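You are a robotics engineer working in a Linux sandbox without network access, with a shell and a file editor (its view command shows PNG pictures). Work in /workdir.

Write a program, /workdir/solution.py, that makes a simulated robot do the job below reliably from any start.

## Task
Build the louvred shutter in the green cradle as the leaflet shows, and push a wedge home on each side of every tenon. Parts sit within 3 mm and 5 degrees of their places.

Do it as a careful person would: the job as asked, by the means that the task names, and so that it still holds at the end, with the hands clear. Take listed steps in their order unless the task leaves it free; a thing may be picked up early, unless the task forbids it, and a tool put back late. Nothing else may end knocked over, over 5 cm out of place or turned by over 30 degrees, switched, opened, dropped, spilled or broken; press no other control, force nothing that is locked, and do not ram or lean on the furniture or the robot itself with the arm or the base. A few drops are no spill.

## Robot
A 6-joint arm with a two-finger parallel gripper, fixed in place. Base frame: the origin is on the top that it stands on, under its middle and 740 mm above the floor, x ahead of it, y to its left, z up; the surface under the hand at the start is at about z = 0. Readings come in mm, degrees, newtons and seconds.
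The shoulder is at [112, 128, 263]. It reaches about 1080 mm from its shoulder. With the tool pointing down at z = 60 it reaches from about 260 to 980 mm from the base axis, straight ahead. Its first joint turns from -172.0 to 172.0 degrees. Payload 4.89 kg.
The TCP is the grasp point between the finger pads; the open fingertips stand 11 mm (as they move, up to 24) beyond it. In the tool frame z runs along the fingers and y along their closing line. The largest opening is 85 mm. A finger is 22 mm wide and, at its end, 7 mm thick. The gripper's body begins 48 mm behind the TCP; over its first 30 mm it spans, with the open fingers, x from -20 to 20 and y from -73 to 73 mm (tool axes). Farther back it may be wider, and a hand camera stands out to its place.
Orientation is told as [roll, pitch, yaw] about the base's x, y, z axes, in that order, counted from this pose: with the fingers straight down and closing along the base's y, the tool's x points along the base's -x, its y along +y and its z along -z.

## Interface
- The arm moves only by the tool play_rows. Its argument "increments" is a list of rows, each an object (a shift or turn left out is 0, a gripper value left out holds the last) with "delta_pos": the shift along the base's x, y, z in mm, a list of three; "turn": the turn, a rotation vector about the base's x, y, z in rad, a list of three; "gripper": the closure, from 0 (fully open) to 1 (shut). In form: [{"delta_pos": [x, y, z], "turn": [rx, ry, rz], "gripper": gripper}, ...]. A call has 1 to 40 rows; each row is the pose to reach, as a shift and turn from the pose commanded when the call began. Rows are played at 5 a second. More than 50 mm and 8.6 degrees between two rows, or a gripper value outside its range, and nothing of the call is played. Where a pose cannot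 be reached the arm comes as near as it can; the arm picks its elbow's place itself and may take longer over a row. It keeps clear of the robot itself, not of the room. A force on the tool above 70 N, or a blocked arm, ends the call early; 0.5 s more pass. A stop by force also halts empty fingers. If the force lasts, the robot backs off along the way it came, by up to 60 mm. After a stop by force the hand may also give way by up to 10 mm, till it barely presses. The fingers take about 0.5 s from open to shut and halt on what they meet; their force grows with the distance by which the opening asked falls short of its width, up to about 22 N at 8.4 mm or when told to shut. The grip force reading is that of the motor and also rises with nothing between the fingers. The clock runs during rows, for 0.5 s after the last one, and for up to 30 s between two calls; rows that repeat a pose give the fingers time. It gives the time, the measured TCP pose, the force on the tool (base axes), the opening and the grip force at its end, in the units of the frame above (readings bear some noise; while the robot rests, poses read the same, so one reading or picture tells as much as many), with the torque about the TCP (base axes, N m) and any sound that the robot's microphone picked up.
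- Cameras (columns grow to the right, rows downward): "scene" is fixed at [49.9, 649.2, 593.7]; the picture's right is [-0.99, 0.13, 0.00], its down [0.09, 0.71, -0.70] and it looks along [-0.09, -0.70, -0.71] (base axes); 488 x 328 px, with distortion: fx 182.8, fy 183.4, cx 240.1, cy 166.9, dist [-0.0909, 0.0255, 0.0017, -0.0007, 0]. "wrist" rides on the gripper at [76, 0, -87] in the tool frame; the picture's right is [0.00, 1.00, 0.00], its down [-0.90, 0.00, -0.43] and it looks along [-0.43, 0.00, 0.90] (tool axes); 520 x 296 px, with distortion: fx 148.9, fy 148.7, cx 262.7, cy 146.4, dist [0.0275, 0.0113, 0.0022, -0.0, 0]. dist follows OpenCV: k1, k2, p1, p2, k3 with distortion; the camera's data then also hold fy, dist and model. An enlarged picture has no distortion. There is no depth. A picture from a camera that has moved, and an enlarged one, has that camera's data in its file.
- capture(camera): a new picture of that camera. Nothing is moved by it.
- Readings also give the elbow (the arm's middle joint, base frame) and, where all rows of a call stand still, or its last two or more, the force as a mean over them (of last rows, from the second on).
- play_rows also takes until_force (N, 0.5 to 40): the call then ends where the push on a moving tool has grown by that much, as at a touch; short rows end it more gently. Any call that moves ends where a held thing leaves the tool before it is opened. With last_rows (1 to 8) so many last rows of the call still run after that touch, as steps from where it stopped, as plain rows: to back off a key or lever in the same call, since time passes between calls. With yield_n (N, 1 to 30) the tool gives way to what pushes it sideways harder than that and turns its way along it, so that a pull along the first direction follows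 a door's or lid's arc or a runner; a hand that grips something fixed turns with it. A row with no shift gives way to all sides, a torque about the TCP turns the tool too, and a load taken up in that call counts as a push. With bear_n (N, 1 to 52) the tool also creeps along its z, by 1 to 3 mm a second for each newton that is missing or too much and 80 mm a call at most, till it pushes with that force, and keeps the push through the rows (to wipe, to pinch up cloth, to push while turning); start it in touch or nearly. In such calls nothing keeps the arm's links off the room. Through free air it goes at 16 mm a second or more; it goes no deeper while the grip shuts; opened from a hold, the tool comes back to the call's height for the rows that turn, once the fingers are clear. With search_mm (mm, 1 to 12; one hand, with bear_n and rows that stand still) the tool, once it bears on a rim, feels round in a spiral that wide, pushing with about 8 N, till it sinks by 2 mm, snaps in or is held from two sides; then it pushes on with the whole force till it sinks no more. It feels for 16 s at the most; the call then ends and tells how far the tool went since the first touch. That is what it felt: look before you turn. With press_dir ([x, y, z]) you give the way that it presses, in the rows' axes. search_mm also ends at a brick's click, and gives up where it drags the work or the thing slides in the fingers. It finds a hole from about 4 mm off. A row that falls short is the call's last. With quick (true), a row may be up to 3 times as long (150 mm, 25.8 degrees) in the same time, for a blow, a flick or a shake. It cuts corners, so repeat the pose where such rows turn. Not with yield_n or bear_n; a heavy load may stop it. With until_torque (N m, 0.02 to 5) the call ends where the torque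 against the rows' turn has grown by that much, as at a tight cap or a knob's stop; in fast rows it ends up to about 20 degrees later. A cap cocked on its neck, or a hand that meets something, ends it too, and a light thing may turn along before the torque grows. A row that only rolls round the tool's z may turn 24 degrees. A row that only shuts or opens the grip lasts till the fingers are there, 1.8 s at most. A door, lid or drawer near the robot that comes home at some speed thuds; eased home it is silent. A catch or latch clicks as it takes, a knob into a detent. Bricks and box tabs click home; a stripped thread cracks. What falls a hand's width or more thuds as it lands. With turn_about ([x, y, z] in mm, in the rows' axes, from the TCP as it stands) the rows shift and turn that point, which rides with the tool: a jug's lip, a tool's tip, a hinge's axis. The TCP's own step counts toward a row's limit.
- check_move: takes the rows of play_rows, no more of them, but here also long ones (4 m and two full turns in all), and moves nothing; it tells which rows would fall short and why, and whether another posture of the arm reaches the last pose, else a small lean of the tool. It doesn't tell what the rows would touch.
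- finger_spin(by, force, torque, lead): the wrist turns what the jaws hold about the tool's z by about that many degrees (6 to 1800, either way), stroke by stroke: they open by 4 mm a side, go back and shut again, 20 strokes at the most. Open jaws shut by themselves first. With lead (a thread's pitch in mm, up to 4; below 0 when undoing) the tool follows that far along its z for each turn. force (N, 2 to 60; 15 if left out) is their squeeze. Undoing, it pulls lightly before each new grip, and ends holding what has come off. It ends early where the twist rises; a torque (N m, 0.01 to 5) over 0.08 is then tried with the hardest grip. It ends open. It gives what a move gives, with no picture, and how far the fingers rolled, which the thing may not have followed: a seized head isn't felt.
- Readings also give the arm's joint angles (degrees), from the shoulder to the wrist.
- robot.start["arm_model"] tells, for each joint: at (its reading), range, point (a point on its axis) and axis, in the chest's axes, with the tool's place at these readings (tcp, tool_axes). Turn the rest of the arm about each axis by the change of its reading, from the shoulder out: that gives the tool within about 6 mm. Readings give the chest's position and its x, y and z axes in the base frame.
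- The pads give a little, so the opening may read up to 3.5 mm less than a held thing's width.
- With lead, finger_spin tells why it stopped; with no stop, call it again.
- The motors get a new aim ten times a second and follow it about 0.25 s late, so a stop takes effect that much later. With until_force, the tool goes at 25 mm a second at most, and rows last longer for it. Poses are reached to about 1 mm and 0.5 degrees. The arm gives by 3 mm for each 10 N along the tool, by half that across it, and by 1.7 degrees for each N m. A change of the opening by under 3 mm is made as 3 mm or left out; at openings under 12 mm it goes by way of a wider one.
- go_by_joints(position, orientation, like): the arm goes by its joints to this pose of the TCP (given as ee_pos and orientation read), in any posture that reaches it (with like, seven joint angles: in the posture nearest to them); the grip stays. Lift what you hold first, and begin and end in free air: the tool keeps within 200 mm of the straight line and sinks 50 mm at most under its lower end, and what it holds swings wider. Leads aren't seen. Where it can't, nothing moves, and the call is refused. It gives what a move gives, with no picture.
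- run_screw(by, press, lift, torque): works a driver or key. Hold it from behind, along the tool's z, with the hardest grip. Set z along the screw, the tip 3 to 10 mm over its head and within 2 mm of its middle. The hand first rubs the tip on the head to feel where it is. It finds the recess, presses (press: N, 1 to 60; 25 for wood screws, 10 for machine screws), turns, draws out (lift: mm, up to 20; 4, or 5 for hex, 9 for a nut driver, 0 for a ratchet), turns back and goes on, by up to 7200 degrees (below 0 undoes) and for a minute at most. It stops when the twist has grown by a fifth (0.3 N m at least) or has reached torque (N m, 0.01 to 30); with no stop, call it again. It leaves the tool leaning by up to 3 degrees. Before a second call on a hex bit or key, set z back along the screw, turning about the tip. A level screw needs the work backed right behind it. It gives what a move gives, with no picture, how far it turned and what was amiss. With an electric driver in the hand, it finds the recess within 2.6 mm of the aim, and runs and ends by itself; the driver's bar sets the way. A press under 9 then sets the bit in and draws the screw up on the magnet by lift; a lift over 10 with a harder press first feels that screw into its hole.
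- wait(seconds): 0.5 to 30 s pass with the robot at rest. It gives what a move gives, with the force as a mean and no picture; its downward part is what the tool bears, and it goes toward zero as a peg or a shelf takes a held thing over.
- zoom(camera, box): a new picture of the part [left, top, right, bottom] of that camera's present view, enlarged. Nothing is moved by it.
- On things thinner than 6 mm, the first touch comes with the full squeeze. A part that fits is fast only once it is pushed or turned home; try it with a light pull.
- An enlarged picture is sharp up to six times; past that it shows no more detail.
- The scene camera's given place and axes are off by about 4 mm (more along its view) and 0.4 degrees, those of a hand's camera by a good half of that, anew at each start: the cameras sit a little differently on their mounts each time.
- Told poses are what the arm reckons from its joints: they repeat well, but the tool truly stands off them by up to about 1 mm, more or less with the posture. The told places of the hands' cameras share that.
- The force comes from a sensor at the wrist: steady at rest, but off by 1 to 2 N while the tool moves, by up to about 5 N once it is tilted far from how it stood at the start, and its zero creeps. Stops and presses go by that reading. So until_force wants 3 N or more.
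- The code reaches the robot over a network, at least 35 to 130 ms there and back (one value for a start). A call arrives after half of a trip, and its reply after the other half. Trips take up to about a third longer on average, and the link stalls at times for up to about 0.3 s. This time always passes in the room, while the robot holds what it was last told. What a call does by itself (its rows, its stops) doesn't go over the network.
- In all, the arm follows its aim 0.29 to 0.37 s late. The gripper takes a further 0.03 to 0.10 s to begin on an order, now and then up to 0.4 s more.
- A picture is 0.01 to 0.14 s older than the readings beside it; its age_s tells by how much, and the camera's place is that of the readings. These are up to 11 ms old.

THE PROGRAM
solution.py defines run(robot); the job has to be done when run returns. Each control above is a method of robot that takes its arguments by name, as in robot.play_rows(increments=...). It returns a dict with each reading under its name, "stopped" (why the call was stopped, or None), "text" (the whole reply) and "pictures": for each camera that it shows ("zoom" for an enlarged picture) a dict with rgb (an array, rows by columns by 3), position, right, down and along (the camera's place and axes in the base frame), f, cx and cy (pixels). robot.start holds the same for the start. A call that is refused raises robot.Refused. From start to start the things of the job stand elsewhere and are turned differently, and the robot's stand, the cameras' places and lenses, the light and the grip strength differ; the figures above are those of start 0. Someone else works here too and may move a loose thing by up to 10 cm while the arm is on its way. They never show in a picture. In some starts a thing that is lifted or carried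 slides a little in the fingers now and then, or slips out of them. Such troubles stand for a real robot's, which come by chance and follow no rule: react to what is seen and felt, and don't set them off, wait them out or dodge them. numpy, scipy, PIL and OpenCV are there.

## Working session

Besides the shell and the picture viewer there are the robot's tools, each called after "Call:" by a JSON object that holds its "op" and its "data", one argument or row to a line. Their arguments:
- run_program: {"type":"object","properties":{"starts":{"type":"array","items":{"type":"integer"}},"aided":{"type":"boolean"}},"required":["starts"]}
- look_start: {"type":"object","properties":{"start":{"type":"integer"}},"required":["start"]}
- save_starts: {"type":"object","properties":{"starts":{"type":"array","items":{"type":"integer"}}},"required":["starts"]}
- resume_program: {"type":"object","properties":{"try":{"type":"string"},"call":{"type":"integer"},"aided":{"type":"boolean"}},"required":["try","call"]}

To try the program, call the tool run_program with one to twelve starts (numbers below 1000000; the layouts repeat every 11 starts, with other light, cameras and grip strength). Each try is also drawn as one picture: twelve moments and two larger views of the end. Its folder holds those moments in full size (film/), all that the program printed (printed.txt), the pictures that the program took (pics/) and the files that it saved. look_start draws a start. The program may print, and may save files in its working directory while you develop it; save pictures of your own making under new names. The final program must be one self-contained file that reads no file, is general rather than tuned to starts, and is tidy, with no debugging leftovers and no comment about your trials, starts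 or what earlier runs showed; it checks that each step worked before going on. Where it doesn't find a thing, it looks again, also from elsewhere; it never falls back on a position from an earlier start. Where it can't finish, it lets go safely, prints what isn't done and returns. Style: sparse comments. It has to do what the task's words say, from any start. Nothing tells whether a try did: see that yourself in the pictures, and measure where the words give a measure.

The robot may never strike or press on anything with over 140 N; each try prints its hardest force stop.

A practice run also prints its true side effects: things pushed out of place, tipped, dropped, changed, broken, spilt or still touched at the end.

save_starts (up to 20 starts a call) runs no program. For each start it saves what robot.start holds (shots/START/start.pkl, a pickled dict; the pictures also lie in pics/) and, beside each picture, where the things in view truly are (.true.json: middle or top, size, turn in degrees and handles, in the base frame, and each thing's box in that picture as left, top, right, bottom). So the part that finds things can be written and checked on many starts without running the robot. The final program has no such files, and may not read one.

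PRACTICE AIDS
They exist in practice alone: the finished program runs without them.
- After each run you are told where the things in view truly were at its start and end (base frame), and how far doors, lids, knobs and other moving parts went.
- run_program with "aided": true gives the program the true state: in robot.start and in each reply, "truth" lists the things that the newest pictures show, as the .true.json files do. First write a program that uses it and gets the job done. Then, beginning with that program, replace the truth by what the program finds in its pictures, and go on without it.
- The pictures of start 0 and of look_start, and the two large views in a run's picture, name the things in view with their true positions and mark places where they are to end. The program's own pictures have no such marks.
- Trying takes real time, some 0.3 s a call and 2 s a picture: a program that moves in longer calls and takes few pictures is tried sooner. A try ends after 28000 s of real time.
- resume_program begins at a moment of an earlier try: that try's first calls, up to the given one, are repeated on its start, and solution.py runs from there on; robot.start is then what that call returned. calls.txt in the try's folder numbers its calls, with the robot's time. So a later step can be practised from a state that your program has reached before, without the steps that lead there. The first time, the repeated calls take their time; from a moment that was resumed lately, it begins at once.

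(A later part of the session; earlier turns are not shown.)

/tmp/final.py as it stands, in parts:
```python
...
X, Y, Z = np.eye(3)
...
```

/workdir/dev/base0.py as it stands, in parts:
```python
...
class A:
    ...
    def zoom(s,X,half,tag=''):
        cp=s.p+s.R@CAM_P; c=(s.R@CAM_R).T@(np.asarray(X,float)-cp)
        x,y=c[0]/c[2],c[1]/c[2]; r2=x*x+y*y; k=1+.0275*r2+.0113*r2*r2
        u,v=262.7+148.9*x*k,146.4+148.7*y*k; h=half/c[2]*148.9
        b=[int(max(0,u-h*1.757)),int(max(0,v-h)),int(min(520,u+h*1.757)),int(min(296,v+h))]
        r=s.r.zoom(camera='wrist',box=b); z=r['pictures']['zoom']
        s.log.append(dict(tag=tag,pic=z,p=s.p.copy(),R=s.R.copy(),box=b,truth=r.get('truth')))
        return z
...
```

View /workdir/pics/m.png

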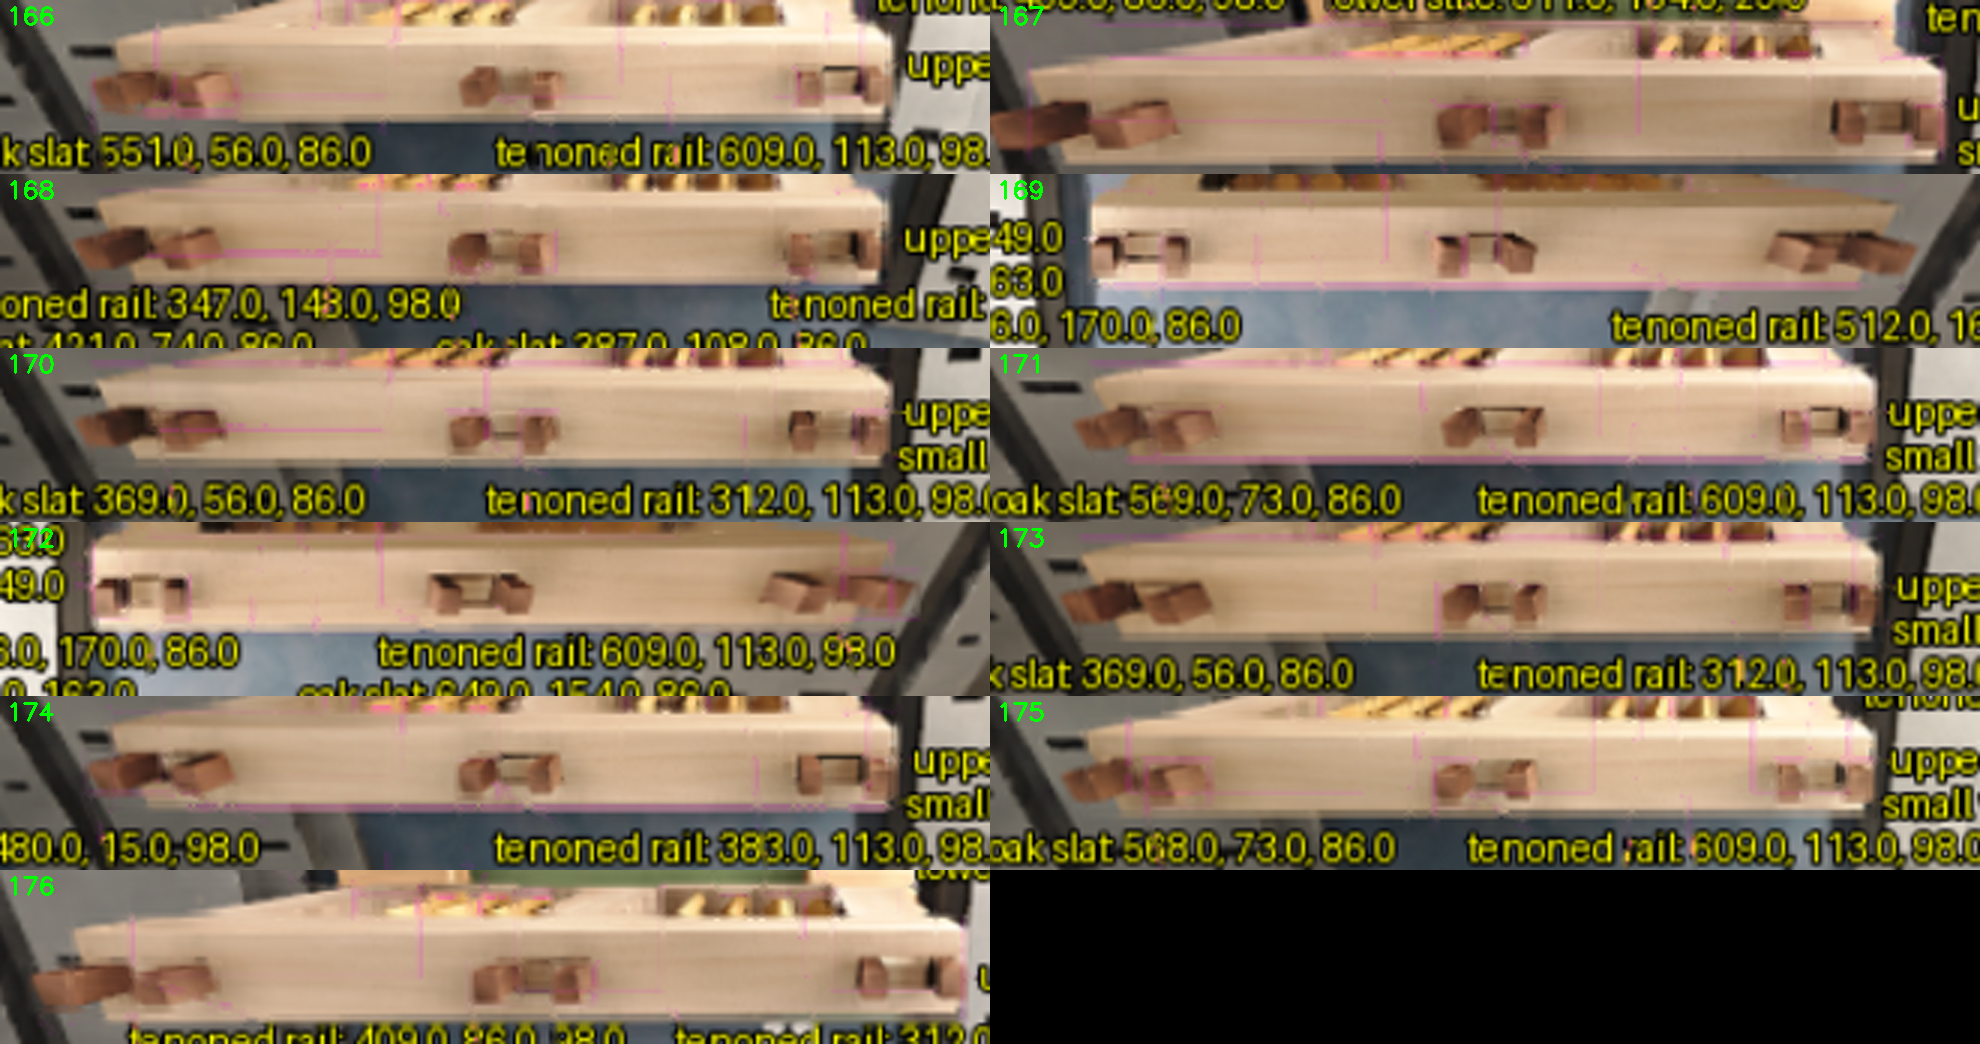

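View /workdir/pics/n.png

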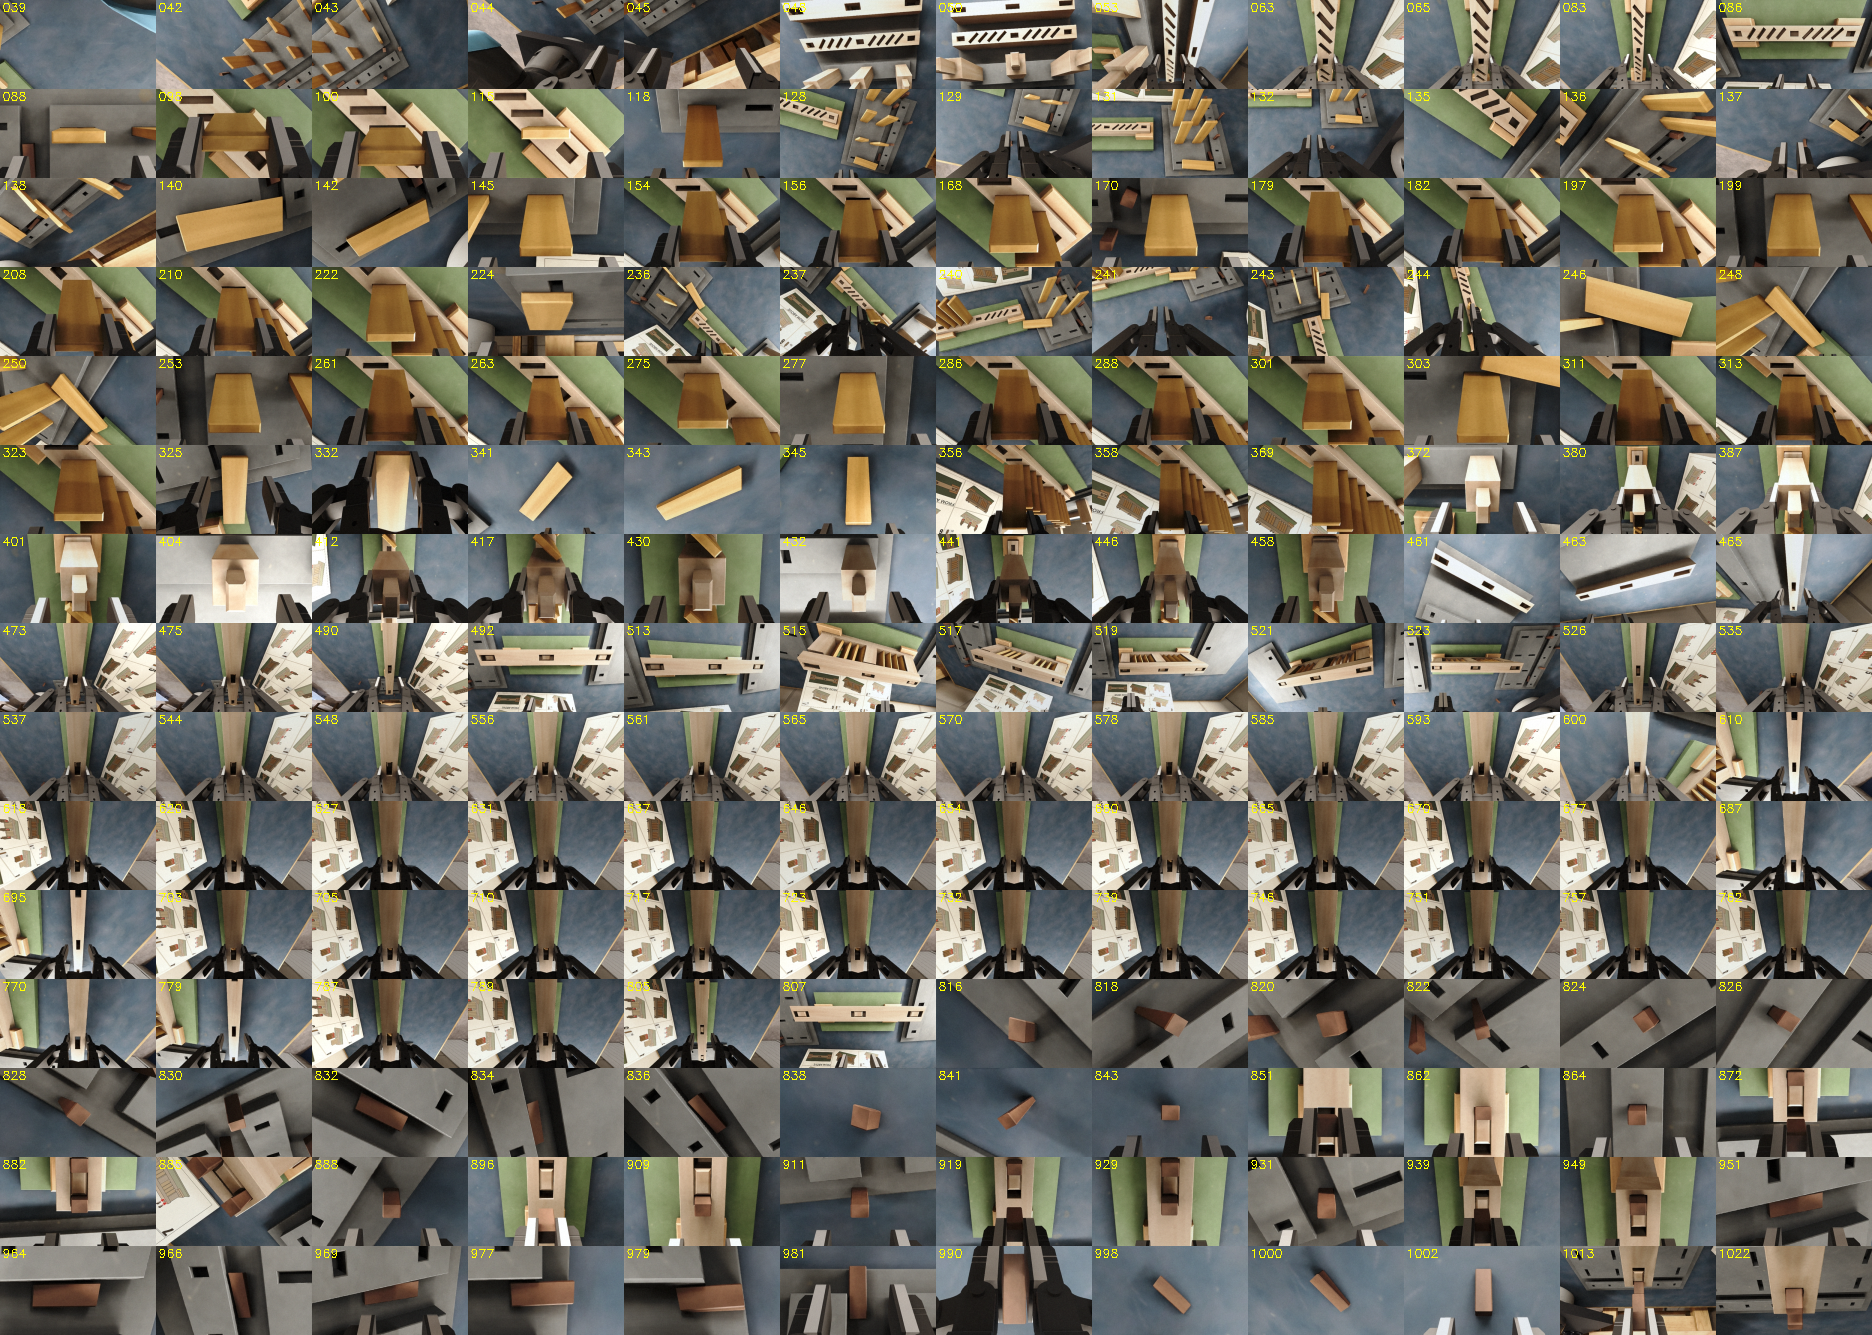

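```bash
cd /workdir; python3 - <<'E'
import glob,cv2,numpy as np,os
rows=[]
for r in sorted(glob.glob('runs/064*')):
    L=[l.split() for l in open(r+'/calls.txt')]; Z=[int(l[0]) for l in L if l[3]=='zoom']
    pairs=[z for z in Z if z+1 in Z and z>60]; starts=[z for k,z in enumerate(pairs) if k==0 or z-pairs[k-1]>14]
    print(r[-3:],starts)
    F=sorted(glob.glob(r+'/pics/*zoom.png'),key=lambda f:int(os.path.basename(f).split('_')[0]))
    for s in starts:
        if r[-3:]=='171': continue
        k=Z.index(s); e=k
        while e+1<len(Z) and (Z[e+1] in pairs or Z[e] in pairs): e+=1
        T=[]
        for j in (k-3,k-2,k-1,k,e+1,e+2,e+3):
            im=cv2.resize(cv2.imread(F[j]),(220,125),interpolation=cv2.INTER_AREA); cv2.putText(im,f'{r[-3:]}:{Z[j]}',(2,13),0,.45,(0,255,255),1); T.append(im)
        rows.append(np.hstack(T))
cv2.imwrite('pics/m.png',np.vstack(rows))
T=[cv2.imread(f'runs/064_start171/pics/{n}_zoom.png') for n in (475,490,515,521,789,805)]
T=[cv2.resize(t,(520,296)) for t in T]
cv2.imwrite('pics/n.png',np.vstack([np.hstack(T[:3]),np.hstack(T[3:])]))
E
```

```text
166 [359]
167 []
168 [430]
169 [395, 467]
170 [255]
171 [108, 206]
172 [331]
173 [617]
174 [510]
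175 []
176 []
```

View /workdir/pics/m.png

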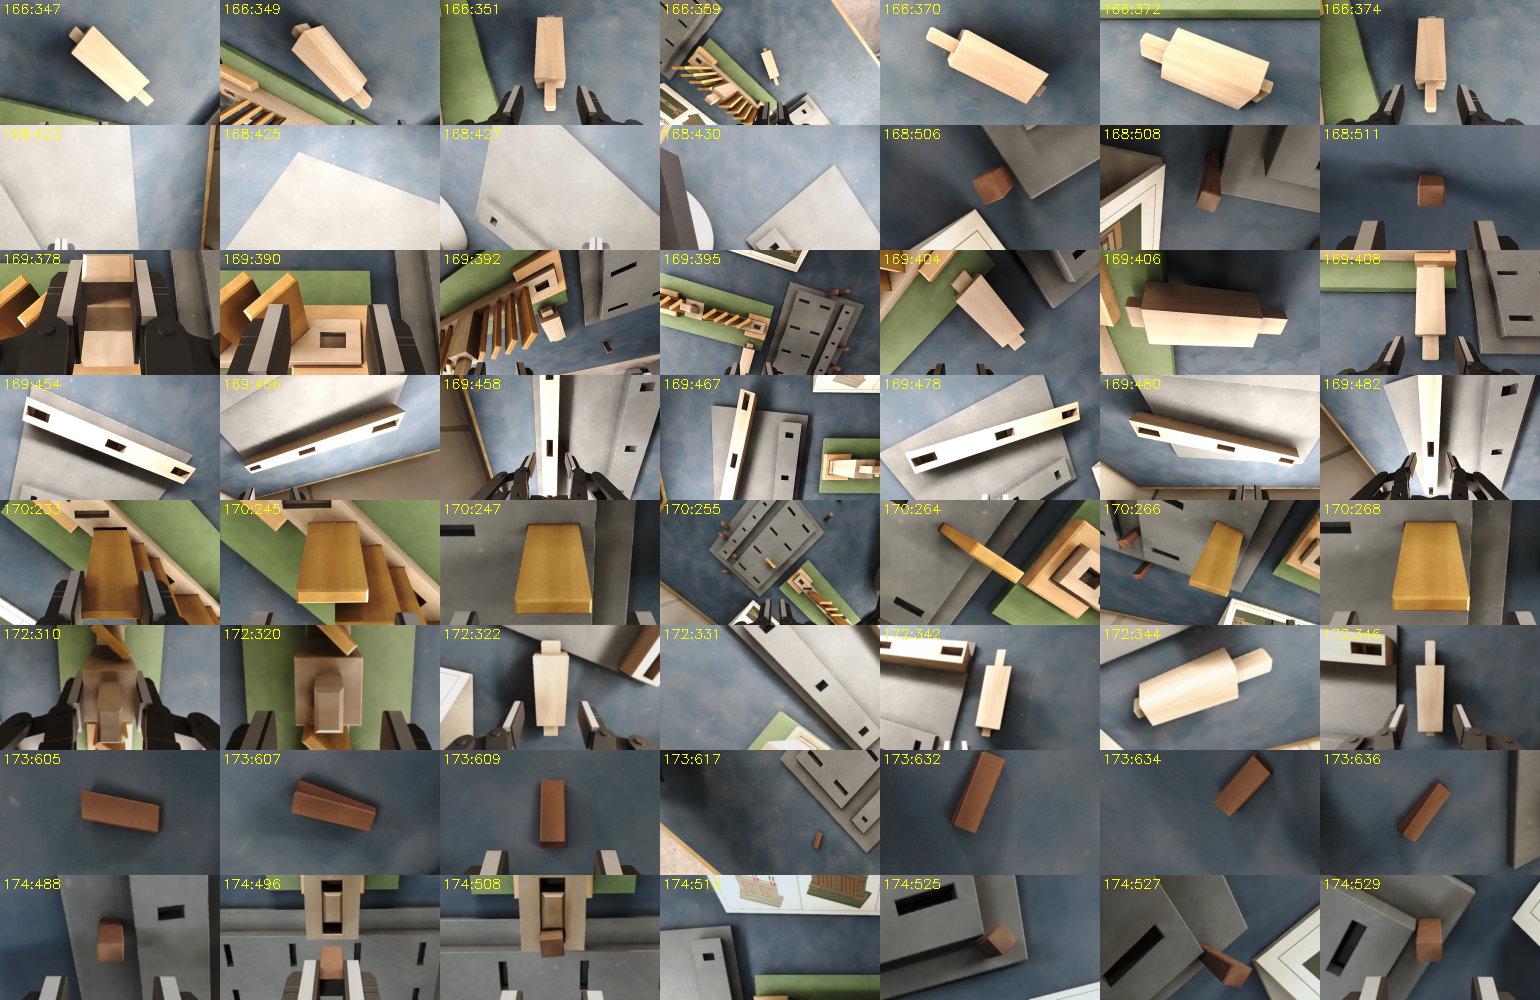

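View /workdir/pics/n.png

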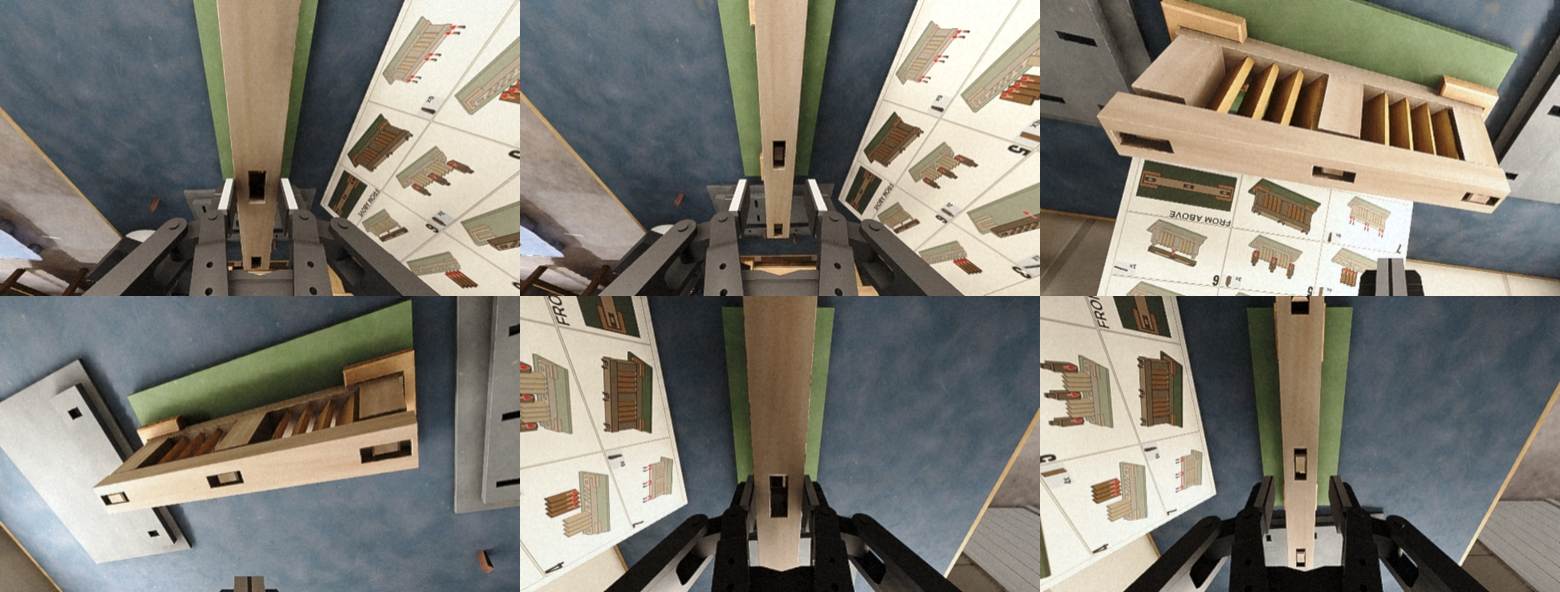

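```bash
cd /workdir && md5sum solution.py dev/bak64/final.py && wc -l solution.py && python3 -m py_compile solution.py && echo compiled && grep -n "open(\|np\.load\|pickle\|imread\|imwrite\|truth\|\.save(" solution.py | head; echo ---; grep -n "^import\|^from" solution.py; echo ---; grep -n "#" solution.py | head -80; ls
```

```text
fb4448ee00d33c2807ab3be8bd68e15f  solution.py
fb4448ee00d33c2807ab3be8bd68e15f  dev/bak64/final.py
2197 solution.py
compiled
---
2:import collections
3:import itertools
5:import cv2
6:import numpy as np
7:from scipy import ndimage
8:from scipy.spatial.transform import Rotation
---
10:# ---------------------------------------------------------------- geometry
159:# ---------------------------------------------------------------- the robot's shape
166:GIVE = 0.3  # mm for each newton
170:# How far the upper arm may lean back, by the first joint's angle, before the elbow meets the mast.
248:# ---------------------------------------------------------------- pictures and motion
313:        # Poses are counted as the wrist camera's place tells them.
379:# ---------------------------------------------------------------- the kit
568:# Held by these, a stile cannot be carried, but it can be drawn out of a narrow place.
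570:# These take a stile that has rolled over, and take it anew once it stands on its end.
575:# By its faces, a slat can be taken where it leans on a neighbour, if the camera then still sees its foot.
588:# ---------------------------------------------------------------- fitting shapes to pictures
738:# ---------------------------------------------------------------- finding things by colour
1001:# ---------------------------------------------------------------- moving clear of things
1004:# Space that is left to the room, in the cradle's frame: the walls, the shelf and its brackets.
1085:                # Close to its own body, the arm may stay that close while it gets away.
1098:            # The empty hand crosses above whatever may have been moved.
1182:# ---------------------------------------------------------------- finding the kit
1211:    # The stretches to scan on both sides of the cradle, and those for a second look from elsewhere.
1461:        # Only its holes tell which way up a stile lies, so there the number of edges counts.
1469:# ---------------------------------------------------------------- picking and fitting parts
1527:        # A camera that looks nearly level cannot tell whether the foot is over the hole.
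1560:            # Tips that point ahead would ride up on the part, so then the lower finger pushes alone.
1680:            # A thin part is taken with the fingertips just off the surface, whose height is felt.
1736:        # Along the axis that was upright when the part was taken, its place is known best.
1762:        # Seen lengthwise, the edges of the cradle's ends lie too close together to be told apart.
1806:                    # The foot stands on the rim, which tells how far the part has slid in the fingers.
1869:# ---------------------------------------------------------------- the job
1980:        # A stile that has tipped in the fingers jams like a drawer, till it is pressed at its high end.
2109:            # The cradle is loose, and may have given way to the stile.
__pycache__
dev
mont.py
pics
runs
shots
solution.py
start0
tools_list.py
```

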